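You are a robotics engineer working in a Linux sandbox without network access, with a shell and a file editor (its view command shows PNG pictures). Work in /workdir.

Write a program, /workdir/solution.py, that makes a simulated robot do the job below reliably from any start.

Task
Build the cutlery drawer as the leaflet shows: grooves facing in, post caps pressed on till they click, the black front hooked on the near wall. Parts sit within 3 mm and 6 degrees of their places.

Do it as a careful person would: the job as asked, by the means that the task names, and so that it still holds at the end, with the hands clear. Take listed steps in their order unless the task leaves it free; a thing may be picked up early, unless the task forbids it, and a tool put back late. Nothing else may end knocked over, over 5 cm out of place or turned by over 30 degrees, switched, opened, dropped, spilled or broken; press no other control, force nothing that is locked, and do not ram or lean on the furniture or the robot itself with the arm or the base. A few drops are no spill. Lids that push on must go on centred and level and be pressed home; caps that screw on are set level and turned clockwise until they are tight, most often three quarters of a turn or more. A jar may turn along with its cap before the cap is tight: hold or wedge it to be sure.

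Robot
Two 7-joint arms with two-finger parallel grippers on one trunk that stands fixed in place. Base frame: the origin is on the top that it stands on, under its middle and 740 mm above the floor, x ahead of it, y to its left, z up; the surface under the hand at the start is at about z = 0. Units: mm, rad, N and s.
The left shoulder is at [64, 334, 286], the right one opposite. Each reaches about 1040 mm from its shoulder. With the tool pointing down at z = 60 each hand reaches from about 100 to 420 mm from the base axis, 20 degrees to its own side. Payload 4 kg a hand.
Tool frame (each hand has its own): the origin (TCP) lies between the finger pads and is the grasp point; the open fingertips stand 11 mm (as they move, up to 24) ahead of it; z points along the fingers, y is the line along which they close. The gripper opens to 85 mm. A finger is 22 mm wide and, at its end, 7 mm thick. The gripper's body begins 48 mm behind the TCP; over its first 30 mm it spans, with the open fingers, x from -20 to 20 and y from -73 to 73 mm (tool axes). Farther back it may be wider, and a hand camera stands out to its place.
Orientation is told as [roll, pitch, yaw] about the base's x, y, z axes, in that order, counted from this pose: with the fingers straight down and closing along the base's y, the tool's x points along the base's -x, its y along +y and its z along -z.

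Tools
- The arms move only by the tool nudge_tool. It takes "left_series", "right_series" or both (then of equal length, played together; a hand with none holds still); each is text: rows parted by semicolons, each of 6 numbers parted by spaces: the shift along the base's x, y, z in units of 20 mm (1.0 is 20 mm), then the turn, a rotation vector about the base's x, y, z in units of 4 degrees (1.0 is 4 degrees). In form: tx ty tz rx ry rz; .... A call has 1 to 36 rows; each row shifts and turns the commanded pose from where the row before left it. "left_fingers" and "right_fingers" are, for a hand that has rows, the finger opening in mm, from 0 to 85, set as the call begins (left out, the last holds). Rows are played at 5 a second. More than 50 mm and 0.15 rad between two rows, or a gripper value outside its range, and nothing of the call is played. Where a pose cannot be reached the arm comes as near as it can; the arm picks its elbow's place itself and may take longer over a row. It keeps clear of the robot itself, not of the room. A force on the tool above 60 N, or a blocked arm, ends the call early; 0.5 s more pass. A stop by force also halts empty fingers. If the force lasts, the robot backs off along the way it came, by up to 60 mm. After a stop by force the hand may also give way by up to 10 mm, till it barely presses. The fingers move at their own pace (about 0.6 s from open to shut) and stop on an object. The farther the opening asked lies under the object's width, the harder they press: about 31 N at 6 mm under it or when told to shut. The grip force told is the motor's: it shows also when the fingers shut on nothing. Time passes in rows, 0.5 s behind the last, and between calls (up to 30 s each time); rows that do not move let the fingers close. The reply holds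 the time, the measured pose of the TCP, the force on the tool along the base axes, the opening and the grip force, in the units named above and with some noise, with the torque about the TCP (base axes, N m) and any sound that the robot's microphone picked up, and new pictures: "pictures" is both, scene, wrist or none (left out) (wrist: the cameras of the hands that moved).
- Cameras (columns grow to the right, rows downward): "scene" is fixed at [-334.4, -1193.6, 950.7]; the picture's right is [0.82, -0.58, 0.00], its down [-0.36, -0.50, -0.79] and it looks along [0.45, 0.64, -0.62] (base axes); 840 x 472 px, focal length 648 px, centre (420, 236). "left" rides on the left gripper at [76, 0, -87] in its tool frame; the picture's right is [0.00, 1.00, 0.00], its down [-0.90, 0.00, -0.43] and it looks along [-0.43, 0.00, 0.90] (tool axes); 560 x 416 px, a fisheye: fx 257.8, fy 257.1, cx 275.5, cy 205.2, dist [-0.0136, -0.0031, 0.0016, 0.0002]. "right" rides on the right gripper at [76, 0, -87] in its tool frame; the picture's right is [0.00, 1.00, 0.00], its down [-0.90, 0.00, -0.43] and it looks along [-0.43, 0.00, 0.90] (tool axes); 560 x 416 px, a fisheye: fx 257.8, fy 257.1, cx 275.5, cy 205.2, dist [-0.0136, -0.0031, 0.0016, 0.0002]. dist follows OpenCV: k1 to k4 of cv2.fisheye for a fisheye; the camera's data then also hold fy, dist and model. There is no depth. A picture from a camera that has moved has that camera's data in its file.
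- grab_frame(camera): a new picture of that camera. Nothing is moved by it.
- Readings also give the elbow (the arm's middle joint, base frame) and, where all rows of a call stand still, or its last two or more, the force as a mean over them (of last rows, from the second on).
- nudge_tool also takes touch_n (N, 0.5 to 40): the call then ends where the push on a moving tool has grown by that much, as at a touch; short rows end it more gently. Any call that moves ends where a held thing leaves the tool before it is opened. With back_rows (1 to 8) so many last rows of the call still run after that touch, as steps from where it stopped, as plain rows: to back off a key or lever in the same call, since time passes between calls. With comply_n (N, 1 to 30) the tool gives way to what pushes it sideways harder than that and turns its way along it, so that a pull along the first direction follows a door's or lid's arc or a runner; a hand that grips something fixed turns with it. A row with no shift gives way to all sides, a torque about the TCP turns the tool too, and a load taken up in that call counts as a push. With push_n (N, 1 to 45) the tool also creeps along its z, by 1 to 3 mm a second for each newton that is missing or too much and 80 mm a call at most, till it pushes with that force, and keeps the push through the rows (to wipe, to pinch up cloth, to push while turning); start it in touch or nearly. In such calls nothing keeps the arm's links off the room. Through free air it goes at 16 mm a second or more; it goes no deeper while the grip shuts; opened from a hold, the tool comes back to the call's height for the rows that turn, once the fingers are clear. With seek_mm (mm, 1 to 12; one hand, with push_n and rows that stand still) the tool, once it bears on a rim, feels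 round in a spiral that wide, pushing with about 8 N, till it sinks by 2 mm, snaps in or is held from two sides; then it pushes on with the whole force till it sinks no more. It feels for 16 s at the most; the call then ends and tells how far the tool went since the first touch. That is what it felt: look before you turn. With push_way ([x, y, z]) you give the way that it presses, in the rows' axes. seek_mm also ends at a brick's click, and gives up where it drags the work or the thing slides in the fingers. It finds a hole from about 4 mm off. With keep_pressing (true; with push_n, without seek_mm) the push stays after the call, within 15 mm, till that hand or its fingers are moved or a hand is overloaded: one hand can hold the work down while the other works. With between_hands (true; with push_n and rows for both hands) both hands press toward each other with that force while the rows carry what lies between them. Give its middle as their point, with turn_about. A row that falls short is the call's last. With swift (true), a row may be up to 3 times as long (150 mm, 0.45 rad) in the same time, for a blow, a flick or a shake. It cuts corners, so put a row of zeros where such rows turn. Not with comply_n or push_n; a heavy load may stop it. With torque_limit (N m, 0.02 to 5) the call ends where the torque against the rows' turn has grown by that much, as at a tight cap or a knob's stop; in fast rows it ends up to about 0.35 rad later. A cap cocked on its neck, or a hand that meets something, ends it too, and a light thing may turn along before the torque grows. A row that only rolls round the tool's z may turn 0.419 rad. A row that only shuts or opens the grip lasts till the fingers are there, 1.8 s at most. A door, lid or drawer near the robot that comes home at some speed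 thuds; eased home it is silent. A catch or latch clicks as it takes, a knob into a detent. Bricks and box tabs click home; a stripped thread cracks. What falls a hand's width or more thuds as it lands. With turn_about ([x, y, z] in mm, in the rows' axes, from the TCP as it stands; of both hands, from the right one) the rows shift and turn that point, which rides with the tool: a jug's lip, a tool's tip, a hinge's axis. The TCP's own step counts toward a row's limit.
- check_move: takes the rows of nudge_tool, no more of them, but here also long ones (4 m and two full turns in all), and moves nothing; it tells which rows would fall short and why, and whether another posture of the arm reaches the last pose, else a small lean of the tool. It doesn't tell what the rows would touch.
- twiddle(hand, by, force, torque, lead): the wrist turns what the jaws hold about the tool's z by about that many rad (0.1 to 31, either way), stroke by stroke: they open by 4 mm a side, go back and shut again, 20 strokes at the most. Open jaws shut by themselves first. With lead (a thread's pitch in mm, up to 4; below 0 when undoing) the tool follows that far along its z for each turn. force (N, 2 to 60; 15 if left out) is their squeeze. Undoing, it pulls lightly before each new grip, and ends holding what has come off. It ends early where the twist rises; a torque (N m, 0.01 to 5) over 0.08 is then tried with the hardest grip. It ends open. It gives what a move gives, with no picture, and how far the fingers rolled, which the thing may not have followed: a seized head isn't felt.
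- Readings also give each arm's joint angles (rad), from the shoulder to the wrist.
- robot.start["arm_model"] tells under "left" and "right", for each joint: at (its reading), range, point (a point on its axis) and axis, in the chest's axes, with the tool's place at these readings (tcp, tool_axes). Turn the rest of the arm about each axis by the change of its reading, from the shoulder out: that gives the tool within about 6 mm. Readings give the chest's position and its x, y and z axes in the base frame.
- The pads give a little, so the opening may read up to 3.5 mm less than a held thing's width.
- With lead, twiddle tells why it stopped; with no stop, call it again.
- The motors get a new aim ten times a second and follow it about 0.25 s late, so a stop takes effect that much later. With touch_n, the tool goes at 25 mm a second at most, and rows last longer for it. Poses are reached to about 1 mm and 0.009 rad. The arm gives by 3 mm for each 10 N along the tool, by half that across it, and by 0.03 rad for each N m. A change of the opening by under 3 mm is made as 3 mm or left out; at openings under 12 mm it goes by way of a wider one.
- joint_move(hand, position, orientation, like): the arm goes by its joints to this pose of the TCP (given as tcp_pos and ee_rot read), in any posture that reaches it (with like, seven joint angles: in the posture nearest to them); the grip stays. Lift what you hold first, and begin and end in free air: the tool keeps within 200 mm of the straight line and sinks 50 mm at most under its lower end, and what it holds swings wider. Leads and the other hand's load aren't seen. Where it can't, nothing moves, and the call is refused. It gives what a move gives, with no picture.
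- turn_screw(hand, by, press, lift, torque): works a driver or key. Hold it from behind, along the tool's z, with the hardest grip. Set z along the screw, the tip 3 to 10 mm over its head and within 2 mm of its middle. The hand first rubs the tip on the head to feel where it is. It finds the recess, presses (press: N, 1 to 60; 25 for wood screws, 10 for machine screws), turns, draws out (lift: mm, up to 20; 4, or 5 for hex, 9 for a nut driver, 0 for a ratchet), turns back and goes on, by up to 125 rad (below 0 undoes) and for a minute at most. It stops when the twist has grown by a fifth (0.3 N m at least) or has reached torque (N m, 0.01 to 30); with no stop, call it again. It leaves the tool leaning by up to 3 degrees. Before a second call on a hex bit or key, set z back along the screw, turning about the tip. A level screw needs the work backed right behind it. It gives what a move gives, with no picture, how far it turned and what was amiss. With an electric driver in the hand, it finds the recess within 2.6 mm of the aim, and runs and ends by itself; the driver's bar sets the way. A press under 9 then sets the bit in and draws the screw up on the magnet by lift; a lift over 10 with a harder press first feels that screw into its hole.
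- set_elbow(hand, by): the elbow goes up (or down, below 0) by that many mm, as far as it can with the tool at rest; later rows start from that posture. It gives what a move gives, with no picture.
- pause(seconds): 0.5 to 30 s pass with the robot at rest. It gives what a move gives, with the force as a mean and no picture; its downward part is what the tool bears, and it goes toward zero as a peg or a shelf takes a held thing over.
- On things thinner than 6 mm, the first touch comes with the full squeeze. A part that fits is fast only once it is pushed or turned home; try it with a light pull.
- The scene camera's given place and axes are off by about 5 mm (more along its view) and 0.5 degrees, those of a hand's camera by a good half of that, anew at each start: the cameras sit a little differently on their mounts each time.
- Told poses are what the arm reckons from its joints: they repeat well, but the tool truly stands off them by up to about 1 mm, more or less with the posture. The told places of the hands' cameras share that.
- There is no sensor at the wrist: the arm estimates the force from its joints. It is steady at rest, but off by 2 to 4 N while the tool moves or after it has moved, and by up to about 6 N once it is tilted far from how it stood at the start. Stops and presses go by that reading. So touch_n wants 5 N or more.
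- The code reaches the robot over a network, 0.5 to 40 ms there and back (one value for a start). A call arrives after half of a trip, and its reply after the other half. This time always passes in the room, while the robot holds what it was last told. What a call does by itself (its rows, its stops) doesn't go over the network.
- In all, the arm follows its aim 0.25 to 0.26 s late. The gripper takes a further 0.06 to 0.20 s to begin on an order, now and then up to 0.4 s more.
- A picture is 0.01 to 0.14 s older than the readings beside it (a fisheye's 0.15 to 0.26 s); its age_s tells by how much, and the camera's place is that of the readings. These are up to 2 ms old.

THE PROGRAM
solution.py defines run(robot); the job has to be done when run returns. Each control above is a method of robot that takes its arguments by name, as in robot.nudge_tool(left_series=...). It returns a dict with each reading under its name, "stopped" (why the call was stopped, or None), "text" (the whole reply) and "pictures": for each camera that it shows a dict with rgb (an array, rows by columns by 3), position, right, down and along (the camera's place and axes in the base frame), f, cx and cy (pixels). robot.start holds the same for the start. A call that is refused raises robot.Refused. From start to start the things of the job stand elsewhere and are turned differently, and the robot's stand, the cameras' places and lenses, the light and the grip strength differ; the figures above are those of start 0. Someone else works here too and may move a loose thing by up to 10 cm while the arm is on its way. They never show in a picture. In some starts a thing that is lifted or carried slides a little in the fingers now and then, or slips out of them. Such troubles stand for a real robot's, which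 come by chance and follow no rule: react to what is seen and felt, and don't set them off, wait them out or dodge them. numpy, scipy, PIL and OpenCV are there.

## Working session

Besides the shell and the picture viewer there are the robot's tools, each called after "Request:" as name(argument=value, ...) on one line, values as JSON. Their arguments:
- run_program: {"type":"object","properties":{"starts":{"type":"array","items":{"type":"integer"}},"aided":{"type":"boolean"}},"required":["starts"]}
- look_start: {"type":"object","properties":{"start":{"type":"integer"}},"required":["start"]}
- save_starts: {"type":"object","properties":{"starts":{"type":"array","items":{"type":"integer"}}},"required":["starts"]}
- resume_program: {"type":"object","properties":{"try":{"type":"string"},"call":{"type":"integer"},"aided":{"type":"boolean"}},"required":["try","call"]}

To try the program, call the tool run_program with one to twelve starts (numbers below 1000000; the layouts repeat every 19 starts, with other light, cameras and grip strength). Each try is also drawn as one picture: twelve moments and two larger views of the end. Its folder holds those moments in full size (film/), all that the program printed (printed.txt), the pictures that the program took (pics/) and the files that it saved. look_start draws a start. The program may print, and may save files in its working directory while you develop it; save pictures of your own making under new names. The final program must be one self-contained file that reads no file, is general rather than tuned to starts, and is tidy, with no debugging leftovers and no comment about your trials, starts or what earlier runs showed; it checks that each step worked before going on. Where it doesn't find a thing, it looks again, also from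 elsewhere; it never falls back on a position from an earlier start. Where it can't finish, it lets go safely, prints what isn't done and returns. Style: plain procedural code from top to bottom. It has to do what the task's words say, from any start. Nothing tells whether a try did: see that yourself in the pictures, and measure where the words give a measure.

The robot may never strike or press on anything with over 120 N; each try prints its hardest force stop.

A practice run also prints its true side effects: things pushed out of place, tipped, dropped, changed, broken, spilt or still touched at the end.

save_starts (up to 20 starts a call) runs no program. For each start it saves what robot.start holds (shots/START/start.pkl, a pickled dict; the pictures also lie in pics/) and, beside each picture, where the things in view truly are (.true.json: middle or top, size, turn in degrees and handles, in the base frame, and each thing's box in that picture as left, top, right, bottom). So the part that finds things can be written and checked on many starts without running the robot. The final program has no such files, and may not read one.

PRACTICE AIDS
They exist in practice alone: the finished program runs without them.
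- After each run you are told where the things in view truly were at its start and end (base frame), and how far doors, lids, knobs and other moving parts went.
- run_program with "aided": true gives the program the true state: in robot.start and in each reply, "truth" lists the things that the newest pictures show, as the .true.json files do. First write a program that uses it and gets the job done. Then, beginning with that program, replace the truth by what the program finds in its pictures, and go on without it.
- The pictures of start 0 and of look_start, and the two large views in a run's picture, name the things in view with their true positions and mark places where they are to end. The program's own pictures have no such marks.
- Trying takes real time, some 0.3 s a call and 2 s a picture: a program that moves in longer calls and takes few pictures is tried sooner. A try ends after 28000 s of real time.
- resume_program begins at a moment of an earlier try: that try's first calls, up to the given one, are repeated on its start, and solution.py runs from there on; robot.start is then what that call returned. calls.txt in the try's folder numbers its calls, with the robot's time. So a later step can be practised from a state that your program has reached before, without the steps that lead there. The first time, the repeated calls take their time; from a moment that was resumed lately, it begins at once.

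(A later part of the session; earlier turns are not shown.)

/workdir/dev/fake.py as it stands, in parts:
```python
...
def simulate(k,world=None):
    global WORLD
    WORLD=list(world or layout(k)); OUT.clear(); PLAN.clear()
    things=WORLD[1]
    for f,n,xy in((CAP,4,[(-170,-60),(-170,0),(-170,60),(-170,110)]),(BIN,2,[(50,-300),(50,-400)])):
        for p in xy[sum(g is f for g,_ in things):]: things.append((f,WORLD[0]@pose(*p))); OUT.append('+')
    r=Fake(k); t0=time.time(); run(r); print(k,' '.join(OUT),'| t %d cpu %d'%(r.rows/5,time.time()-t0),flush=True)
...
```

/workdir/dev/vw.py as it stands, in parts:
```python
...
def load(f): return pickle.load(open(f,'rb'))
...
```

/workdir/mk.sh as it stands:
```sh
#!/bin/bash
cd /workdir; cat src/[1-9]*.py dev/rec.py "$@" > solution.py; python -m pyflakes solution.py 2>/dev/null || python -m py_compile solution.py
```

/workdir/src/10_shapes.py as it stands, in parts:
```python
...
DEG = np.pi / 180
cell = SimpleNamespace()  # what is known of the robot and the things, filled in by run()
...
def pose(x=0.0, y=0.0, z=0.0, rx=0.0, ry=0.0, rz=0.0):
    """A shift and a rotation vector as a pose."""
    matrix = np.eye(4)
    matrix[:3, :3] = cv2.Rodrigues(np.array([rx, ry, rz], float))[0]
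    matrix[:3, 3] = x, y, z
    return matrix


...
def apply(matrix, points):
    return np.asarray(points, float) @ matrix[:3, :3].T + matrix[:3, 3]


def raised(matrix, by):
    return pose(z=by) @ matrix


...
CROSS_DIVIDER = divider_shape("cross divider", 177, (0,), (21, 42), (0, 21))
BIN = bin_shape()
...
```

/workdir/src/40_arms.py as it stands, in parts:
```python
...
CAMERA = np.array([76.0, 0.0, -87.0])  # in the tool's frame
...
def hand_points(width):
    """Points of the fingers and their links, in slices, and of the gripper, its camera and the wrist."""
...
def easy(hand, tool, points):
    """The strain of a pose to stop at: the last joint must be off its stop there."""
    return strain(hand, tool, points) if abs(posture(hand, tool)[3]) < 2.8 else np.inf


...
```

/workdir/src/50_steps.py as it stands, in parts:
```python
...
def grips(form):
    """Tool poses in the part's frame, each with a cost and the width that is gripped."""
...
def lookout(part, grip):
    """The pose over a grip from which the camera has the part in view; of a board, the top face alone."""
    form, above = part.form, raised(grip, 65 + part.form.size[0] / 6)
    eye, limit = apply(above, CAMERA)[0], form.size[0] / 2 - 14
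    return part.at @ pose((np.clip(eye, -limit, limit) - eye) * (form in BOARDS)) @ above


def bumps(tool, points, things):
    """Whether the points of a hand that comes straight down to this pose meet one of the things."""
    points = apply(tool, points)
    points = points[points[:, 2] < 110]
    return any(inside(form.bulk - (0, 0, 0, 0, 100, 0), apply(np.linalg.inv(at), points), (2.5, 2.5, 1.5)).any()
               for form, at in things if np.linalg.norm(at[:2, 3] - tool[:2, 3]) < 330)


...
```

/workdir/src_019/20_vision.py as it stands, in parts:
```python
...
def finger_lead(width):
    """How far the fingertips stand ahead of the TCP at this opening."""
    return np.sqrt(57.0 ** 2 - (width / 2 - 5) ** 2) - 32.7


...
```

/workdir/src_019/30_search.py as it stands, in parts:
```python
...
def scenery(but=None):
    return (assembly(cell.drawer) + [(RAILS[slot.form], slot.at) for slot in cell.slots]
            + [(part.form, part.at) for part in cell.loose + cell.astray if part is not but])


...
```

```bash
cd /workdir; cat /tmp/f2.py; cat dev/sm.sh; cat dev/ev2.py; cat dev/rec.py
```

```text
import sys
K=sys.argv[1:]; sys.argv=sys.argv[:1]
exec(open('/workdir/dev/fake.py').read().replace("if __name__=='__main__':","if False:"))
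_p2=pick_up
class Done(Exception): pass
def pick_up(load):
    if load.form is BIN: raise Done
    if load.form in BOARDS:
        eye=apply(load.grip,CAMERA)[0]; s=np.sign(eye); tips=apply(load.grip,(0,0,finger_lead(load.width)))[0]
        take,put=load.part.at@load.grip,cell.drawer@load.seat@load.grip; hull=hand_points(26)[::11]
        print('  ',load.form.name,load.hand,'off %.0f eye %.0f tilt %.0f cost %.1f easy %.1f %.1f'%(tips*s,eye*s,-s*np.arcsin(load.grip[0,2])/DEG,load.cost,easy(load.hand,take,hull),easy(load.hand,put,hull)),'cam dir',np.round(put[:2,0]),np.round(take[:2,0]))
    _p2(load)
for k in map(int,K):
    print(k)
    try: simulate(k)
    except Done: pass
#!/bin/bash
# compact summary: one line per part
for r in "$@"; do echo "--- $r"; python - "$r" <<'PY'
import sys,re
out=''
for l in open('/workdir/runs/%s/log.txt'%sys.argv[1]):
    l=re.sub(r'\s+',' ',l.strip()).replace('[ ','[').replace(' ]',']')
    if l.startswith('====='): out+='\n'+' '.join(l.split()[1:-2])+':'
    elif l.startswith('# shift'): out+=' sh'+l[8:]
    elif l.startswith('# sag'): out+=' sag'+l[6:]
    elif l.startswith('# pushed'): out+=' F'+l[9:].split(']')[0]+']'
    elif l.startswith('# lowered'):
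        w=l.split()
        if w[2]=='0' or w[4]=='True': out+=' z%s:%.1f'%(w[2],float(w[3]))
    elif l.startswith('# pressed'): out+=' p'+l[10:]
    elif l.startswith('# built'):
        m=re.findall(r'-?\d+\.?\d*',l); out+=' B(%s %s %s|%s|%s)'%(m[0],m[1],m[2],m[4],m[7])
    elif l.startswith('# TROUBLE') or l.startswith('# LOST') or l.startswith('# !'): out+=' <<'+l[2:].replace('TROUBLE ','')+'>>'
print(out)
PY
done
import sys,re,glob
def sh(s): return re.sub(r'\s+',' ',s).replace('[ ','[').replace('. ',' ').replace('.]',']').replace('.0,',',').replace('.0]',']').replace(', ',' ').replace(' ]',']').strip()
AB={'long wall':'lw','short wall':'sw','long divider':'ld','cross divider':'cd','post cap':'pc','front':'f','bin':'b'}
for a in sys.argv[1:]:
  for d in sorted(glob.glob('/workdir/runs/%s*'%a)):
    out='--- '+d.split('/')[-1]; head=None; view=0
    for l in open(d+'/log.txt'):
        l=sh(l)
        for k,v in AB.items(): l=l.replace('the '+k,v).replace(k,v)
        w=l.split()
        if l.startswith('view'): view=w[1]
        elif l.startswith('====='): head='\n'+' '.join(w[1:3])+' t%d:'%float(w[3]); continue
        e=None
        if l.startswith('# !MODE'): out+=' '+w[2]
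        elif l.startswith('# !DROP'): e='DROP'
        elif l.startswith('# !'): e=l[2:]
        elif l.startswith('# TROUBLE') and 'on purpose' not in l: e='<<'+l[10:].split(';')[0][:110]+'>>'
        elif l.startswith('# located'):
            m=re.findall(r'-?\d+\.?\d*',l); C=[float(x) for x in m[:3]]; e='\n   v%s L %s[%d %d %d] (%s %s %s) s%s'%(view,w[2],*C,*m[3:7])
        elif l.startswith('# truly'):
            m=re.findall(r'-?\d+\.?\d*',l); e='T d[%d %d %d] t%s z%s-%s'%(*[round(C[k]-float(m[k])) for k in range(3)],m[3],m[-2],m[-1])
        elif l.startswith('# rescue'): e='R:%s %s%d'%(w[2],w[3][0],float(w[4]))
        elif l.startswith('# set down'): e='sd%.0f'%float(w[3])
        if e:
            if head: out+=head; head=None
            out+=' '+e
    print(out)


# ======== development harness (not part of the final program) ========
import pickle as _pk, time as _tm, os as _os, re as _re, sys as _sys
_make_view = make_view
_N = [0]
def _load():
    l = getattr(cell, 'load', None)
    return l and {**vars(l), 'form': FORMS.index(l.form), 'part': l.part.at}
def _state():
    return dict(mount=dict(cell.mount), drawer=cell.drawer, white=dict(getattr(cell, 'white', {})), aim=dict(cell.aim), parked=dict(cell.parked),
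                built=[(FORMS.index(f), l) for f, l in getattr(cell, 'built', [])], loose=[(FORMS.index(p.form), p.at) for p in getattr(cell, 'loose', [])],
                slots=[(FORMS.index(p.form), p.at) for p in cell.slots], astray2=[(FORMS.index(p.form), p.at) for p in cell.astray], leaflets=cell.leaflets, drawer_for=dict(cell.drawer_for), shoulder=cell.shoulder, twist_sign=cell.twist_sign, load=_load())
_TN = {'long wall': 'long drawer wall', 'short wall': 'short drawer wall', 'long divider': 'long divider', 'cross divider': 'cross divider', 'bin': 'drawer bin', 'post cap': 'post cap', 'front': 'hook-on drawer front'}
def make_view(hand, picture, tool, width):
    _N[0] += 1
    ok, png = cv2.imencode('.png', np.asarray(picture['rgb']))
    f = _sys._getframe(2)
    if f.f_back.f_code.co_name == 'look_about': f = f.f_back.f_back
    truth = cell.reading.get('truth')
    _pk.dump(dict(hand=hand, picture={**{k: v for k, v in picture.items() if k != 'rgb'}, 'png': png}, tool=tool, width=width,
                  mount=cell.mount[hand], drawer=cell.drawer, tag=f.f_code.co_name, t=cell.reading['time_s'], state=_state(), truth=truth), open('v%03d.pkl' % _N[0], 'wb'))
    note_ = ''
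    l = getattr(cell, 'load', None)
    if truth and l:
        c = apply(tool @ l.held, (0, 0, l.form.size[2] / 2))
        near = [t for t in truth if t.get('name') == _TN[l.form.name] and 'centre' in t]
        if near:
            t = min(near, key=lambda t: np.linalg.norm(np.array(t['centre']) - c))
            note_ = 'true-est %s tilt %s foot %s' % (np.round((np.array(t['centre']) - c) @ (tool @ l.held)[:3, :3], 1), t.get('tilt'), t.get('foot_top_z'))
    log('  view', _N[0], f.f_code.co_name, note_)
    v = _make_view(hand, picture, tool, width); v.n = _N[0]
    return v
_LOG = open('log.txt', 'w')
def log(*a): print(*a, file=_LOG); _LOG.flush()
def trace(*a): log('#', *[round(float(x), 2) if isinstance(x, (float, np.floating)) else x for x in a])
np.set_printoptions(suppress=True, linewidth=200)
_play = play
def play(hand, poses, fingers=None, **options):
    want = poses[-1]
    r = _play(hand, poses, fingers, **options)
    m = measured(hand); R = cell.reading
    extra = [l for l in R['text'].split('\n') if l.strip() and not l.startswith(('left', 'right', 'time', 'chest', 'truth'))]
    log('  %5.1f' % R['time_s'], hand[0], len(poses), 'to', np.round(want[:3, 3], 1), 'err', np.round(m[:3, 3] - want[:3, 3], 1), np.round(unpose(m @ np.linalg.inv(want))[3:] / DEG, 1),
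        'F', R[hand + '_ft_force'], 'M', R[hand + '_moment'], 'w', R[hand + '_width'], 'E', int(np.linalg.norm(np.array(R[hand + '_elbow']) - posture(hand, m)[0])), 'J', *np.round(R[hand + '_joint angles'], 1), options or '', [e.split('; the commanded')[0][:200] for e in extra[:6]] or '')
    return r
_fit_part = fit_part
def fit_part(form):
    log('=====', len(cell.built), form.name, cell.reading['time_s'], 'cpu', round(_tm.process_time()))
    _pk.dump(_state(), open('s%02d.pkl' % len(cell.built), 'wb'))
    return _fit_part(form)
_locate = locate
def locate(lost):
    form, place = lost.form, middle_of(lost)
    try:
        part = _locate(lost); place = middle_of(part)
    finally:
        near = [t for t in cell.reading.get('truth') or [] if t.get('name') == _TN[form.name] and 'centre' in t]
        for t in sorted(near, key=lambda t: np.linalg.norm(np.array(t['centre'])[:2] - place[:2]))[:1]:
            trace('truly', t['centre'], 'tilt', t.get('tilt'), 'yaw', t.get('yaw'), t.get('foot_top_z'))
    return part
```

```bash
cd /workdir; export OMP_NUM_THREADS=1; cat dev/fake.py | head -80; time python /tmp/f2.py 1
```

```text
# kinematic stub: checks planning and routes on all layouts
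exec(open('/workdir/dev/ds.py').read())
import json
def trace(*a):
    if a[0]=='TROUBLE': OUT.append('!!%s'%a[1])
def layout(k):
    th={}
    for f in glob.glob(f'/workdir/shots/{k}/pics/*.true.json'):
        for t in json.load(open(f))['things']: th[t['name'],tuple(t['centre'])]=t
    for run in RUNS:
        if run.endswith('start%d'%k):
            for t in truth(run)['things']:
                if not any(n==t['name'] and np.linalg.norm(np.subtract(c,t['centre']))<110*(n in('long drawer wall',))*0+5 for n,c in th) and t['name'] in('post cap','drawer bin'): th[t['name'],tuple(t['centre'])]=t
    D=(340,-280) if k in (0,2,3,7,8,15,18) else (340,220) if k==5 else (390,170)
    things=[(FORM[t['name']],true_pose(t)) for t in th.values() if t['name'] in FORM and t['name'] in('post cap','drawer bin')]
    P=pose(*D)
    things+=[(LONG_WALL,P@pose(x,325,4,rz=np.pi/2)) for x in(-50,5)]+[(LONG_DIVIDER,P@pose(60,325,4,rz=np.pi/2)),(FRONT,P@pose(-131.5,325,4,rz=-np.pi/2))]
    things+=[(SHORT_WALL,P@pose(-80,y,4)) for y in(-200,-244)]+[(CROSS_DIVIDER,P@pose(-80,y,4)) for y in(-288,-332,-376)]
    return P,things
class Fake:
    Refused=RuntimeError
    def __init__(s,k):
        s.start=pickle.load(open(f'/workdir/shots/{k}/start.pkl','rb')); s.r={a:b for a,b in s.start.items() if a!='pictures'}; s.rows=0
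    def set_elbow(s,hand,by): s.r[hand+'_elbow']=posture(hand,measured(hand))[0]; return {**s.r,'stopped':None}
    def nudge_tool(s,**o):
        for h in HANDS:
            if h+'_series' not in o: continue
            T=measured(h); j=s.r[h+'_joint angles'][6]*cell.twist_sign[h]; tw=posture(h,T)[3]
            j=tw+2*np.pi*np.round((j-tw)/2/np.pi)
            for row in o[h+'_series'].split(';'):
                v=np.array(row.split(),float); s.rows+=1
                assert np.linalg.norm(v[:3])*20<=50 and np.linalg.norm(v[3:])*4*DEG<=0.15,row
                T[:3,3]+=v[:3]*20; T[:3,:3]=pose(0,0,0,*(v[3:]*4*DEG))[:3,:3]@T[:3,:3]
                t2=posture(h,T)[3]; j+=wrap(t2-tw); tw=t2
                if abs(j)>3.03: OUT.append('!!twist%.2f'%j)
            s.r[h+'_tcp_pos']=T[:3,3]; s.r[h+'_ee_rot']=Rotation.from_matrix(T[:3,:3]@np.diag([-1,1,-1])).as_euler('xyz')
            s.r[h+'_elbow']=posture(h,T)[0]; s.r[h+'_joint angles']=[0]*6+[j*cell.twist_sign[h]]; s.rows+=2.5
            if h+'_fingers' in o:
                w=o[h+'_fingers']; s.r[h+'_width']=max(w,PLAN[0].width) if PLAN else w
        return {**s.r,'stopped':None,'text':'snap','pictures':{}}
PLAN=[]; OUT=[]
_pick=pick_up
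def pick_up(load):
    PLAN[:]=[load]; g=load.grip
    OUT.append('%s%s%d'%(load.hand[0],'p' if load.width<3 else '',round(np.arccos(-g[2,2])/DEG))); _pick(load)
def look(hand): return SimpleNamespace(hand=hand,tool=measured(hand))
def find_near(part,view): return True
def sight_load(load,views): pass
def feel_height(load,goal): pass
def sight_drawer(view,others): return assembly(cell.drawer)
def seen_seated(view,form,seat): return True
def spot_drawer(view): return 1,WORLD[0]
def calibrate(hand,views): cell.drawer_for[hand]=cell.drawer
def leaflet_edge(views): return LEAF
def take_stock(views,origin,extent): cell.loose=[Part(f,a) for f,a in WORLD[1]] if not cell.built else cell.loose
LEAF=([0],[125])
def simulate(k,world=None):
    global WORLD
    WORLD=list(world or layout(k)); OUT.clear(); PLAN.clear()
    things=WORLD[1]
    for f,n,xy in((CAP,4,[(-170,-60),(-170,0),(-170,60),(-170,110)]),(BIN,2,[(50,-300),(50,-400)])):
        for p in xy[sum(g is f for g,_ in things):]: things.append((f,WORLD[0]@pose(*p))); OUT.append('+')
    r=Fake(k); t0=time.time(); run(r); print(k,' '.join(OUT),'| t %d cpu %d'%(r.rows/5,time.time()-t0),flush=True)
if __name__=='__main__':
    for k in map(int,sys.argv[1:]): simulate(k)
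1
   long wall left off -0 eye 76 tilt 0 cost -1.4 easy 0.0 0.0 cam dir [-0. -1.] [-0. -1.]
   long wall left off -0 eye 76 tilt 0 cost -1.2 easy 0.0 0.0 cam dir [0. 1.] [-0. -1.]
   short wall left off -6 eye 70 tilt 0 cost -1.3 easy 0.0 0.0 cam dir [ 1. -0.] [-1.  0.]
   short wall left off -6 eye 70 tilt -0 cost -1.5 easy 0.0 0.0 cam dir [1. 0.] [1. 0.]
   long divider left off -0 eye 76 tilt 0 cost -1.4 easy 0.0 0.0 cam dir [-0. -1.] [-0. -1.]
   cross divider left off 21 eye 79 tilt -9 cost -1.5 easy 0.0 0.0 cam dir [1. 0.] [1. 0.]
   cross divider left off 21 eye 79 tilt -9 cost -1.5 easy 0.0 0.0 cam dir [1. 0.] [1. 0.]
   cross divider left off 21 eye 87 tilt -5 cost -0.9 easy 0.0 0.0 cam dir [1. 0.] [1. 0.]
real	0m3.423s
user	0m3.231s
sys	0m0.088s
```

```bash
cd /workdir; cat src/20_vision.py src/30_search.py
```

```text
# ---------------------------------------------------------------- cameras

def project(view, points):
    """Columns and rows of points in a hand camera's fisheye picture."""
    local = (points - view.camera[:3, 3]) @ view.camera[:3, :3]
    off_axis = np.hypot(local[..., 0], local[..., 1])
    angle = np.arctan2(off_axis, local[..., 2])
    scale = angle * np.polyval(view.bend, angle ** 2) / np.maximum(off_axis, 1e-9)
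    return local[..., :2] * scale[..., None] * view.focal + view.centre


def sample(image, pixels):
    """The picture's values at any array of pixels."""
    flat = pixels.reshape(-1, 2).astype(np.float32)
    padded = np.resize(flat, (len(flat) // 1024 + 1, 1024, 2))
    values = cv2.remap(image, padded, None, cv2.INTER_LINEAR, borderMode=cv2.BORDER_REPLICATE)
    return values.reshape(-1, *image.shape[2:])[:len(flat)].reshape(pixels.shape[:-1] + image.shape[2:])


def finger_lead(width):
    """How far the fingertips stand ahead of the TCP at this opening."""
    return np.sqrt(57.0 ** 2 - (width / 2 - 5) ** 2) - 32.7


def hand_outline(width):
    """Boxes in the tool's frame that hide things from its camera."""
    boxes, lead, half = [(-22, 22, -42, 42, -200, -56)], finger_lead(width), width / 2
    for side in (-1, 1):
        boxes.append((-12.5, 12.5, *sorted(side * (half + np.array([-0.3, 12]))), -30, lead + 2))
        boxes.append((-21, 21, *sorted(side * (half + np.array([-0.6, 14]))), -45, lead - 41))
        boxes.append((-21, 21, *sorted(side * np.array([min(half, 5 + half / 2) - 0.6, half + 14])), -110, -38))
        boxes.append((-10, 10, *sorted(side * np.array([half + 10, 90])), -110, lead - 47))
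    return np.array(boxes, float)


def make_view(hand, picture, tool, width):
    told = np.eye(4)
    told[:3] = np.array([picture[key] for key in ("right", "down", "along", "position")]).T
    rgb = np.asarray(picture["rgb"], np.float32)
    return SimpleNamespace(
        hand=hand, rgb=rgb, maps={}, told=told, camera=told @ cell.mount[hand], tool=tool,
        outline=hand_outline(width), focal=np.array([picture["f"], picture["fy"]]),
        centre=np.array([picture["cx"], picture["cy"]]), bend=np.r_[picture["dist"][::-1], 1.0])


TINTS = {  # warmth, greenness and lightness, as logarithms against the white plate: mean, spread
    "pale": ((0.42, 0.06, 0.0), (0.22, 0.09, 0.35)),
    "brown": ((0.70, -0.045, -0.97), (0.25, 0.10, 0.47)),
    "black": ((-0.06, -0.01, -1.45), (0.26, 0.07, 0.55)),
    "grey": ((-0.04, -0.012, -0.87), (0.14, 0.05, 0.60)),
    "teal": ((-0.59, 0.27, -0.55), (0.27, 0.14, 0.65)),
    "shaded pale": ((0.68, 0.05, -0.8), (0.25, 0.10, 0.9)),
    "shaded brown": ((1.05, -0.03, -1.6), (0.35, 0.13, 0.6)),
    "deep brown": ((0.62, -0.10, -2.5), (0.30, 0.08, 0.3)),
    "dark": ((0.05, -0.01, -1.8), (0.30, 0.09, 0.75)),
    "shaded teal": ((-0.74, 0.32, -1.2), (0.26, 0.15, 1.2)),
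    "deep teal": ((-0.34, 0.15, -2.55), (0.17, 0.10, 0.35)),
    "white": ((0.02, 0.01, -0.07), (0.13, 0.05, 0.40))}


def likeness(view, colour):
    """How much each pixel has this colour, 0 to 1."""
    if colour not in view.maps:
        red, green, blue = cv2.split(np.log(cv2.GaussianBlur(view.rgb, (0, 0), 0.7) / cell.white[view.hand] + 0.05))
        mean, spread = TINTS[colour]
        tints = np.dstack([red - blue, green - (red + blue) / 2, green])
        view.maps[colour] = np.exp(-0.5 * (((tints - mean) / spread) ** 2).sum(2)).astype(np.float32)
    return view.maps[colour]


def crossed(boxes, frame, eye, points):
    """Whether the line from each point to the eye passes through one of the boxes."""
    back = np.linalg.inv(frame)
    start = apply(back, points)[:, None]
    ray = apply(back, eye) - start + 1e-9
    hit = np.ones(len(points), bool)
    for group in (hull_of(boxes), boxes):
        first, second = ((group[:, k::2] - start[hit]) / ray[hit] for k in (0, 1))
        enter = np.maximum(np.minimum(first, second).max(2), 0)
        leave = np.minimum(np.maximum(first, second).min(2), 1)
        hit[hit] = (enter < leave).any(1)
    return hit


def visible(view, points, things=()):
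    """Whether points are in the picture, hidden neither by the hand nor by things (shape, pose)."""
    pixels = project(view, points)
    size = np.array(view.rgb.shape[1::-1])
    shown = ((pixels > 5) & (pixels < size - 6)).all(1)
    shown &= np.linalg.norm(pixels - size / 2, axis=1) < size[0] / 2 - 12
    for boxes, frame in [(view.outline, view.tool)] + [(s.boxes, at) for s, at in things]:
        shown[shown] = ~crossed(boxes, frame, view.camera[:3, 3], points[shown])
    return shown


# ---------------------------------------------------------------- fitting a shape's edges

def edges_in_view(view, form, at, others):
    """The edge points that this view should show."""
    edges = form.edges
    eye = apply(np.linalg.inv(at), view.camera[:3, 3])
    facing = np.einsum("nkj,nj->nk", edges[:, 2:], unit(eye - edges[:, 0]))
    edges = edges[(facing.max(1) > 0.15) & ((facing.min(1) < 0) | (form.colour != "teal"))]
    clear = edges[:, 0] + 0.3 * (edges[:, 2] + edges[:, 3])
    return edges[visible(view, apply(at, clear), [(form, at)] + list(others))]


def colour_steps(colours):
    """For rows of colours a quarter pixel apart: the strength of the step at each, plain and against the grain."""
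    slope = 4 * np.linalg.norm(gaussian_filter1d(colours, 2.5, axis=1, order=1), axis=2)
    return slope, slope / (3.0 + 0.03 * gaussian_filter1d(colours.mean(2), 8, axis=1))


def edge_profiles(view, form, at, edges, reach):
    """The steps across each edge point, from the inside out. A bin stands out by its lack of red."""
    pixels = project(view, apply(at, edges[:, 0]))
    along = unit(project(view, apply(at, edges[:, 0] + edges[:, 1])) - pixels)
    outward = project(view, apply(at, edges[:, 0] + (edges[:, 2] + edges[:, 3]) * (1, 1, 0))) - pixels
    across = along @ np.array([[0, 1], [-1, 0]])
    across *= np.where((across * outward).sum(1) < 0, -1, 1)[:, None]
    steps = np.arange(-4 * reach - 8, 4 * reach + 9) / 4
    grid = pixels[:, None] + steps[:, None] * across[:, None]
    colours = np.mean([sample(view.rgb, grid + k * along[:, None]) for k in (-1.5, -0.5, 0.5, 1.5)], 0)
    if form.colour == "teal":
        slope = contrast = np.maximum(gaussian_filter1d(colours / cell.white[view.hand] @ (200, 0, -200), 3, order=1), 0)
    else:
        slope, contrast = colour_steps(colours)
    return pixels, across, slope[:, 8:-8], contrast[:, 8:-8]


def find_edges(view, form, at, edges, reach):
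    """Where the picture has a step near each edge point, its direction and how sure that is."""
    pixels, across, slope, contrast = edge_profiles(view, form, at, edges, reach)
    steps = np.linspace(-reach, reach, slope.shape[1])
    peaks = (slope[:, 1:-1] >= slope[:, :-2]) & (slope[:, 1:-1] > slope[:, 2:])
    merit = peaks * (np.sqrt(contrast) * np.exp(-0.5 * (steps / reach) ** 2))[:, 1:-1]
    rows, best = np.arange(len(edges)), merit.argmax(1) + 1
    before, peak, after = (slope[rows, best + k] for k in (-1, 0, 1))
    nudge = np.clip((before - after) / (2 * (before - 2 * peak + after) - 1e-9), -1, 1) / 4
    sure = np.clip(contrast[rows, best] - 0.6, 0, 1) * peaks.any(1)
    return pixels + across * (steps[best] + nudge)[:, None], across, sure


def settle(arrange, guess, spread, reaches):
    """Moves the unknowns till the edges of the (view, shape, pose, others) that arrange gives
    for them lie on the pictures' edges. Spread says how far each may be from its guess.
    Returns them, and each edge point with whether it was found."""
    guess, spread = np.array(guess, float), np.array(spread, float)
    values, free = guess.copy(), np.flatnonzero(spread)
    for reach in reaches:
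        marks = []
        for view, form, at, others in arrange(values):
            edges = edges_in_view(view, form, at, others)
            marks.append((edges, *find_edges(view, form, at, edges, reach)))
        sure = np.concatenate([mark[3] for mark in marks])

        def misses(trial):
            return np.concatenate([((project(view, apply(at, edges[:, 0])) - found) * across).sum(1)
                                   for (view, _, at, _), (edges, found, across, _) in zip(arrange(trial), marks)])

        miss = misses(values)
        slopes = np.array([(misses(values + 0.01 * spread * np.eye(len(values))[k]) - miss) / 0.01 for k in free]).T
        step = np.zeros(len(free))
        for scale in np.geomspace(reach, reach / 5, 8):
            weight = 2 * sure / (1 + ((miss + slopes @ step) / scale) ** 2) ** 2
            weighted = slopes.T * weight
            step = -np.linalg.solve(weighted @ slopes + np.eye(len(free)),
                                    weighted @ miss + (values - guess)[free] / spread[free])
        values[free] += step * spread[free]
    found = (np.abs(misses(values)) < reach / 1.5) & (sure > 0.2)
    return values, np.concatenate([mark[0] for mark in marks]), found


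# ---------------------------------------------------------------- finding things in pictures

def level_grid(origin, counts, step):
    """Points on the level plane around the origin; rows run along its x."""
    x, y = np.meshgrid(*[(np.arange(n) - (n - 1) / 2) * step for n in counts], indexing="ij")
    return apply(origin, np.stack([x, y, 0 * x], -1))


def spot_drawer(view):
    """The score and pose of the best white plate of the drawer's size with darker bench all round."""
    white = view.rgb.min(2) / np.percentile(view.rgb.min(2), 97)
    best = (-1.0, None)
    for yaw in np.arange(-42, 43, 3) * DEG:
        points = level_grid(pose(*view.tool[:2, 3], FLOOR, rz=yaw), (150, 220), 4.0)
        shown = visible(view, points.reshape(-1, 3)).reshape(150, 220)
        plan = np.where(shown, np.minimum(sample(white, project(view, points)), 0.8), 0.4)
        sides = [np.roll(strip, side * (half - 1), axis) - np.roll(strip, side * (half + 2), axis)
                 for axis, half, strip in ((0, 25, cv2.blur(plan, (51, 3))), (1, 35, cv2.blur(plan, (3, 31))))
                 for side in (-1, 1)]
        score = np.min(sides, 0) + np.mean(sides, 0)
        peak = np.unravel_index(score.argmax(), score.shape)
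        if score[peak] > best[0]:
            best = score[peak], pose(*points[peak][:2], rz=yaw)
    return best


def plan_of(colour, views, points):
    """How much the points have this colour, judged most by the views from straight above."""
    total, weights = 0.4e-6, 1e-6  # what no view shows stays undecided
    for view in views:
        ray = view.camera[:3, 3] - points
        distance = np.linalg.norm(ray, axis=-1)
        weight = (ray[..., 2] / distance) ** 4 * (200 / distance) ** 2
        weight[weight < 0.004] = 0
        weight[weight > 0] *= visible(view, points[weight > 0])
        total, weights = total + weight * sample(likeness(view, colour), project(view, points)), weights + weight
    return (total / weights).astype(np.float32)


def top_pattern(form, yaw, step):
    """Weights that sum a plan over the form's top face, less its border and what is beyond a board's ends."""
    length, width = form.size[:2] / 2
    count = int((length + 26) / step) * 2 + 1
    x, y, _ = np.abs(level_grid(pose(rz=-yaw), (count, count), step)).transpose(2, 0, 1)
    outside = np.hypot(x, y) - length if form is CAP else np.maximum(x - length, y - width)
    if form is BIN:
        outside = np.abs(outside + 1.5) - 1.5
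    areas = [(1, np.clip(0.5 - outside / step, 0, 1)), (-1, (outside > 2) & (outside < 7))]
    if length > 5 * width:
        areas.append((-0.8, (np.abs(x - length - 14) < 10) & (y < width)))
    return sum(weight * area / area.sum() for weight, area in areas)


def spot(form, views, origin, extent, step=2.0):
    """What looks like the form in an area around the origin, each with its score."""
    points = level_grid(at_height(origin, form.size[2] + 2), [int(e / step) for e in extent], step)
    plan = plan_of(form.colour, views, points)
    yaws = [0.0] if form is CAP else np.linspace(0, np.pi, 2 * int(form.size[0] / 4), endpoint=False)
    best, best_yaw = np.full(plan.shape, -1.0), np.zeros(plan.shape)
    for yaw in yaws:
        score = cv2.filter2D(plan, -1, top_pattern(form, yaw, step), borderType=cv2.BORDER_CONSTANT)
        best_yaw[score > best] = yaw
        best = np.maximum(best, score)
    peaks = (best >= cv2.dilate(best, np.ones((9, 9)))) & (best > 0.22)
    return [Part(form, pose(*point[:2], 2, rz=heading(origin) + yaw), score)
            for score, point, yaw in zip(best[peaks], points[peaks], best_yaw[peaks])]


def leaflet_edge(views):
    """For places along the drawer's y, how far behind its middle the white of the leaflets begins."""
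    points = level_grid(at_height(cell.drawer @ pose(165), 0), (20, 330), 4.0)
    white = cv2.blur(plan_of("white", views, points), (9, 1)) > 0.35
    first = np.where(white.any(0), white.argmax(0), len(white))
    return apply(np.linalg.inv(cell.drawer), points[0])[:, 1], minimum_filter1d(125 + 4 * first, 41)


def assembly(drawer):
    """The bottom and all that is built on it, as shapes and poses."""
    return [(BOTTOM, drawer)] + [(form, drawer @ local) for form, local in cell.built]


def scenery(but=None):
    return (assembly(cell.drawer) + [(RAILS[slot.form], slot.at) for slot in cell.slots]
            + [(part.form, part.at) for part in cell.loose + cell.astray if part is not but])


def footing(part):
    """The height at which a part stands: in a rack's slot or on the bench."""
    in_slot = any((np.abs(between(slot.at, part.at)[:2, 3]) < (90, 8)).all() for slot in cell.slots)
    return RACK if part.form in RAILS and (in_slot or not cell.slots) else 0.0


def overlaps(part, form, at):
    """Whether the part, seen from above, covers some of another thing."""
    length, width = part.form.size[:2] / 2
    points = apply(between(at, part.at), box_points([(-length, length, -width, width, 0, 0)], 4))
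    return (np.abs(points[:, :2]) < form.size[:2] / 2 - 3 * (form is CAP)).all(1).any()


def free_seats(form):
    taken = [seat[:3, 3] for other, seat in cell.built if other is form]
    return [seat for seat in SEATS[form] if not any(np.allclose(seat[:3, 3], place) for place in taken)]


def in_stock(form):
    return [part for part in cell.loose if part.form is form]


def take_stock(views, origin, extent):
    """Adds the likeliest loose parts in an area to the stock, as many of each form as are missing."""
    wanted = [form for form in FORMS for _ in free_seats(form)[len(in_stock(form)):]]
    finds = [part for form in FORMS if form in wanted for part in spot(form, views, origin, extent)]
    for part in sorted(finds, key=lambda part: -part.score):
        taken = [(BOTTOM, cell.drawer)] + [(other.form, other.at) for other in cell.loose]
        ours = inside(WORKPLACE, between(cell.drawer, part.at)[None, :3, 3], 70)[0]
        if ours and part.form in wanted and not any(overlaps(part, *other) for other in taken):
            wanted.remove(part.form)
            cell.loose.append(part)
            measure(part, sorted(views, key=lambda view: np.linalg.norm(view.camera[:3, 3] - part.at[:3, 3]))[:2])


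def outline_found(form, edges, found):
    """How well the outline of the form's top was found, 0 to 1."""
    top = edges[:, 0, 2] > form.size[2] - 0.1
    ends = top & (np.abs(edges[:, 0, 0]) > form.size[0] / 2 - 0.6)
    shares = [found[part].sum() / (part.sum() + 1) for part in (top, top if form is CAP else ends)]
    return np.sqrt(shares[0] * shares[1])


def faces_right(form, at, views):
    """Whether a wall's dark grooves or the front's grey hooks show on its +y side rather than on the other."""
    marks = [(x + dx, 3.2, 60) for x in form.cuts for dx in (-1.5, 0, 1.5)]
    if form is FRONT:
        marks = box_points([(x - 7, x + 7, 15, 25, 68, 68) for x in (-105, 105)], 4)
    evidence = 0.0
    for view in views:
        points = np.array([apply(at, marks), apply(at @ HALF_TURN, marks)])
        shown = visible(view, points[0]) & visible(view, points[1])
        image = likeness(view, "grey") if form is FRONT else -np.log(view.rgb[..., 1] + 5)
        this, other = sample(image, project(view, points))
        evidence += ((this - other) * shown).mean()
    return evidence > 0


def measure(part, views):
    """Fits a standing part to the views and finds which way it faces. Returns how well it fits."""
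    form, others, fits = part.form, scenery(part), []
    sided = form is FRONT or bool(form.cuts)
    for turn in (0, np.pi) if sided else (0,):
        start = at_height(part.at, footing(part)) @ pose(rz=turn)
        values, edges, found = settle(
            lambda v: [(view, form, start @ pose(*v[:3], rz=v[3]), others) for view in views],
            np.zeros(4), (5, 5, 0.2, 0 if form is CAP else 0.06), (8, 5, 3, 3) if form is BIN else (8, 5, 3, 2, 2))
        at, quality = start @ pose(*values[:3], rz=values[3]), outline_found(form, edges, found)
        fits.append(((sided and faces_right(form, at, views)) + quality + found.sum() / (len(found) + 1), quality, at))
    _, quality, part.at = max(fits, key=lambda fit: fit[0])
    return quality


def find_near(part, view):
    """Finds a part again in a close view. Returns whether it is there."""
    others = [(other.form, other.at) for other in cell.loose if other is not part] + [(BOTTOM, cell.drawer)]
    finds = [find for find in spot(part.form, [view], part.at, part.form.size[:2] + 200)
             if not any(overlaps(find, *other) for other in others)]
    before = part.at
    for find in sorted(finds, key=lambda find: np.linalg.norm(find.at[:2, 3] - before[:2, 3]) / 300 - find.score)[:3]:
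        part.at = find.at
        quality = measure(part, [view])
        trace("near", find.score, quality)
        if quality > 0.5:
            return True
    part.at = before
    return False
```

```bash
cd /workdir; export OMP_NUM_THREADS=1; cat > /tmp/f3.py <<'E'
import sys
K=sys.argv[1:]; sys.argv=sys.argv[:1]
exec(open('/workdir/dev/fake.py').read().replace("if __name__=='__main__':","if False:"))
_p2=pick_up
class Done(Exception): pass
def pick_up(load):
    if load.form is BIN: raise Done
    if load.form is CROSS_DIVIDER:
        eye=apply(load.grip,CAMERA)[0]; s=np.sign(eye); tips=apply(load.grip,(0,0,finger_lead(load.width)))[0]
        print('  ',load.form.name,load.hand,'off %.0f eye %.0f tilt %.0f cost %.1f'%(tips*s,eye*s,-s*np.arcsin(load.grip[0,2])/DEG,load.cost), np.round(load.seat[:2,3]), np.round(load.part.at[:2,3]))
        if abs(eye)>80:
          for c,g,w in grips(load.form):
            if c<0.01:
              for turn in (0,np.pi):
                pts=hand_points(26); take,put=load.part.at@g,cell.drawer@load.seat@pose(rz=turn)@g
                print('      ',np.round(take[:2,0]),np.round(put[:2,0]),[round(easy(load.hand,raised(t,u),pts),1) for t in (take,put) for u in (0,25,85)], round(easy(load.hand,lookout(load.part,g),pts),1),bumps(take,pts,scenery()),[f.name for f,a in scenery(load.part) if bumps(put,pts,[(f,a)])])
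    _p2(load)
for k in map(int,K):
    print(k)
    try: simulate(k)
    except Done: pass
E
python /tmp/f3.py 0 1 5 2
```

```text
0
   cross divider right off 21 eye 97 tilt -0 cost -0.3 [  0. -64.] [ 260. -612.]
       [1. 0.] [1. 0.] [np.float64(0.0), np.float64(0.0), np.float64(0.0), inf, inf, np.float64(0.0)] 0.0 False []
       [1. 0.] [-1.  0.] [np.float64(0.0), np.float64(0.0), np.float64(0.0), inf, inf, inf] 0.0 False []
       [-1.  0.] [-1.  0.] [np.float64(0.5), np.float64(0.4), np.float64(0.2), inf, inf, inf] 0.2 False []
       [-1.  0.] [ 1. -0.] [np.float64(0.5), np.float64(0.4), np.float64(0.2), inf, inf, np.float64(0.0)] 0.2 False []
   cross divider right off 21 eye 97 tilt -0 cost -0.3 [0. 0.] [ 260. -568.]
       [1. 0.] [1. 0.] [inf, np.float64(0.0), np.float64(0.0), inf, inf, np.float64(0.0)] 0.0 False []
       [1. 0.] [-1.  0.] [inf, np.float64(0.0), np.float64(0.0), inf, inf, inf] 0.0 False []
       [-1.  0.] [-1.  0.] [np.float64(0.8), np.float64(0.7), np.float64(0.5), inf, inf, inf] 0.5 False []
       [-1.  0.] [ 1. -0.] [np.float64(0.8), np.float64(0.7), np.float64(0.5), inf, inf, np.float64(0.0)] 0.5 False []
   cross divider right off 21 eye 87 tilt -5 cost -0.9 [ 0. 64.] [ 260. -656.]
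       [1. 0.] [1. 0.] [np.float64(0.0), np.float64(0.0), np.float64(0.0), inf, np.float64(0.0), np.float64(0.0)] 0.0 False []
       [1. 0.] [-1.  0.] [np.float64(0.0), np.float64(0.0), np.float64(0.0), inf, inf, inf] 0.0 False []
       [-1.  0.] [-1.  0.] [np.float64(0.2), np.float64(0.2), np.float64(0.0), inf, inf, inf] 0.0 False []
       [-1.  0.] [ 1. -0.] [np.float64(0.2), np.float64(0.2), np.float64(0.0), inf, np.float64(0.0), np.float64(0.0)] 0.0 False []
1
   cross divider left off 21 eye 79 tilt -9 cost -1.5 [  0. -64.] [ 310. -206.]
   cross divider left off 21 eye 79 tilt -9 cost -1.5 [0. 0.] [ 310. -162.]
   cross divider left off 21 eye 87 tilt -5 cost -0.9 [ 0. 64.] [ 310. -118.]
       [1. 0.] [1. 0.] [np.float64(0.0), np.float64(0.0), np.float64(0.0), inf, np.float64(0.0), np.float64(0.0)] 0.0 False []
       [1. 0.] [-1.  0.] [np.float64(0.0), np.float64(0.0), np.float64(0.0), inf, inf, inf] 0.0 False []
       [-1.  0.] [-1.  0.] [np.float64(0.0), np.float64(0.0), np.float64(0.0), inf, inf, inf] 0.0 False []
       [-1.  0.] [ 1. -0.] [np.float64(0.0), np.float64(0.0), np.float64(0.0), inf, np.float64(0.0), np.float64(0.0)] 0.0 False []
5
   cross divider right off 21 eye 79 tilt -9 cost -1.5 [  0. -64.] [260. -68.]
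   cross divider left off 21 eye 87 tilt -5 cost -0.9 [0. 0.] [ 260. -156.]
       [1. 0.] [1. 0.] [np.float64(0.0), np.float64(0.0), np.float64(0.0), inf, np.float64(0.0), np.float64(0.0)] 0.0 False []
       [1. 0.] [-1.  0.] [np.float64(0.0), np.float64(0.0), np.float64(0.0), inf, inf, inf] 0.0 False []
       [-1.  0.] [-1.  0.] [np.float64(0.0), np.float64(0.0), np.float64(0.0), inf, inf, inf] 0.0 False []
       [-1.  0.] [ 1. -0.] [np.float64(0.0), np.float64(0.0), np.float64(0.0), inf, np.float64(0.0), np.float64(0.0)] 0.0 False []
   cross divider left off 21 eye 97 tilt -0 cost -0.3 [ 0. 64.] [ 260. -112.]
       [1. 0.] [1. 0.] [np.float64(0.0), np.float64(0.0), np.float64(0.0), inf, inf, np.float64(0.0)] 0.0 False []
       [1. 0.] [-1.  0.] [np.float64(0.0), np.float64(0.0), np.float64(0.0), inf, inf, inf] 0.0 False []
       [-1.  0.] [-1.  0.] [np.float64(0.0), np.float64(0.0), np.float64(0.0), inf, inf, inf] 0.0 False []
       [-1.  0.] [ 1. -0.] [np.float64(0.0), np.float64(0.0), np.float64(0.0), inf, inf, np.float64(0.0)] 0.0 False []
2
   cross divider right off 21 eye 97 tilt -0 cost -0.3 [  0. -64.] [ 260. -568.]
       [1. 0.] [1. 0.] [inf, np.float64(0.0), np.float64(0.0), inf, inf, np.float64(0.0)] 0.0 False []
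       [1. 0.] [-1.  0.] [inf, np.float64(0.0), np.float64(0.0), inf, inf, inf] 0.0 False []
       [-1.  0.] [-1.  0.] [np.float64(0.8), np.float64(0.7), np.float64(0.5), inf, inf, inf] 0.5 False []
       [-1.  0.] [ 1. -0.] [np.float64(0.8), np.float64(0.7), np.float64(0.5), inf, inf, np.float64(0.0)] 0.5 False []
   cross divider right off 21 eye 97 tilt -0 cost -0.3 [0. 0.] [ 260. -612.]
       [1. 0.] [1. 0.] [np.float64(0.0), np.float64(0.0), np.float64(0.0), inf, inf, np.float64(0.0)] 0.0 False []
       [1. 0.] [-1.  0.] [np.float64(0.0), np.float64(0.0), np.float64(0.0), inf, inf, inf] 0.0 False []
       [-1.  0.] [-1.  0.] [np.float64(0.5), np.float64(0.4), np.float64(0.2), inf, inf, inf] 0.2 False []
       [-1.  0.] [ 1. -0.] [np.float64(0.5), np.float64(0.4), np.float64(0.2), inf, inf, np.float64(0.0)] 0.2 False []
   cross divider right off 21 eye 87 tilt -5 cost -0.9 [ 0. 64.] [ 260. -656.]
       [1. 0.] [1. 0.] [np.float64(0.0), np.float64(0.0), np.float64(0.0), inf, np.float64(0.0), np.float64(0.0)] 0.0 False []
       [1. 0.] [-1.  0.] [np.float64(0.0), np.float64(0.0), np.float64(0.0), inf, inf, inf] 0.0 False []
       [-1.  0.] [-1.  0.] [np.float64(0.2), np.float64(0.2), np.float64(0.0), inf, inf, inf] 0.0 False []
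       [-1.  0.] [ 1. -0.] [np.float64(0.2), np.float64(0.2), np.float64(0.0), inf, np.float64(0.0), np.float64(0.0)] 0.0 False []
```

```bash
cd /workdir; ./mk.sh
```

```text
(no output)
```

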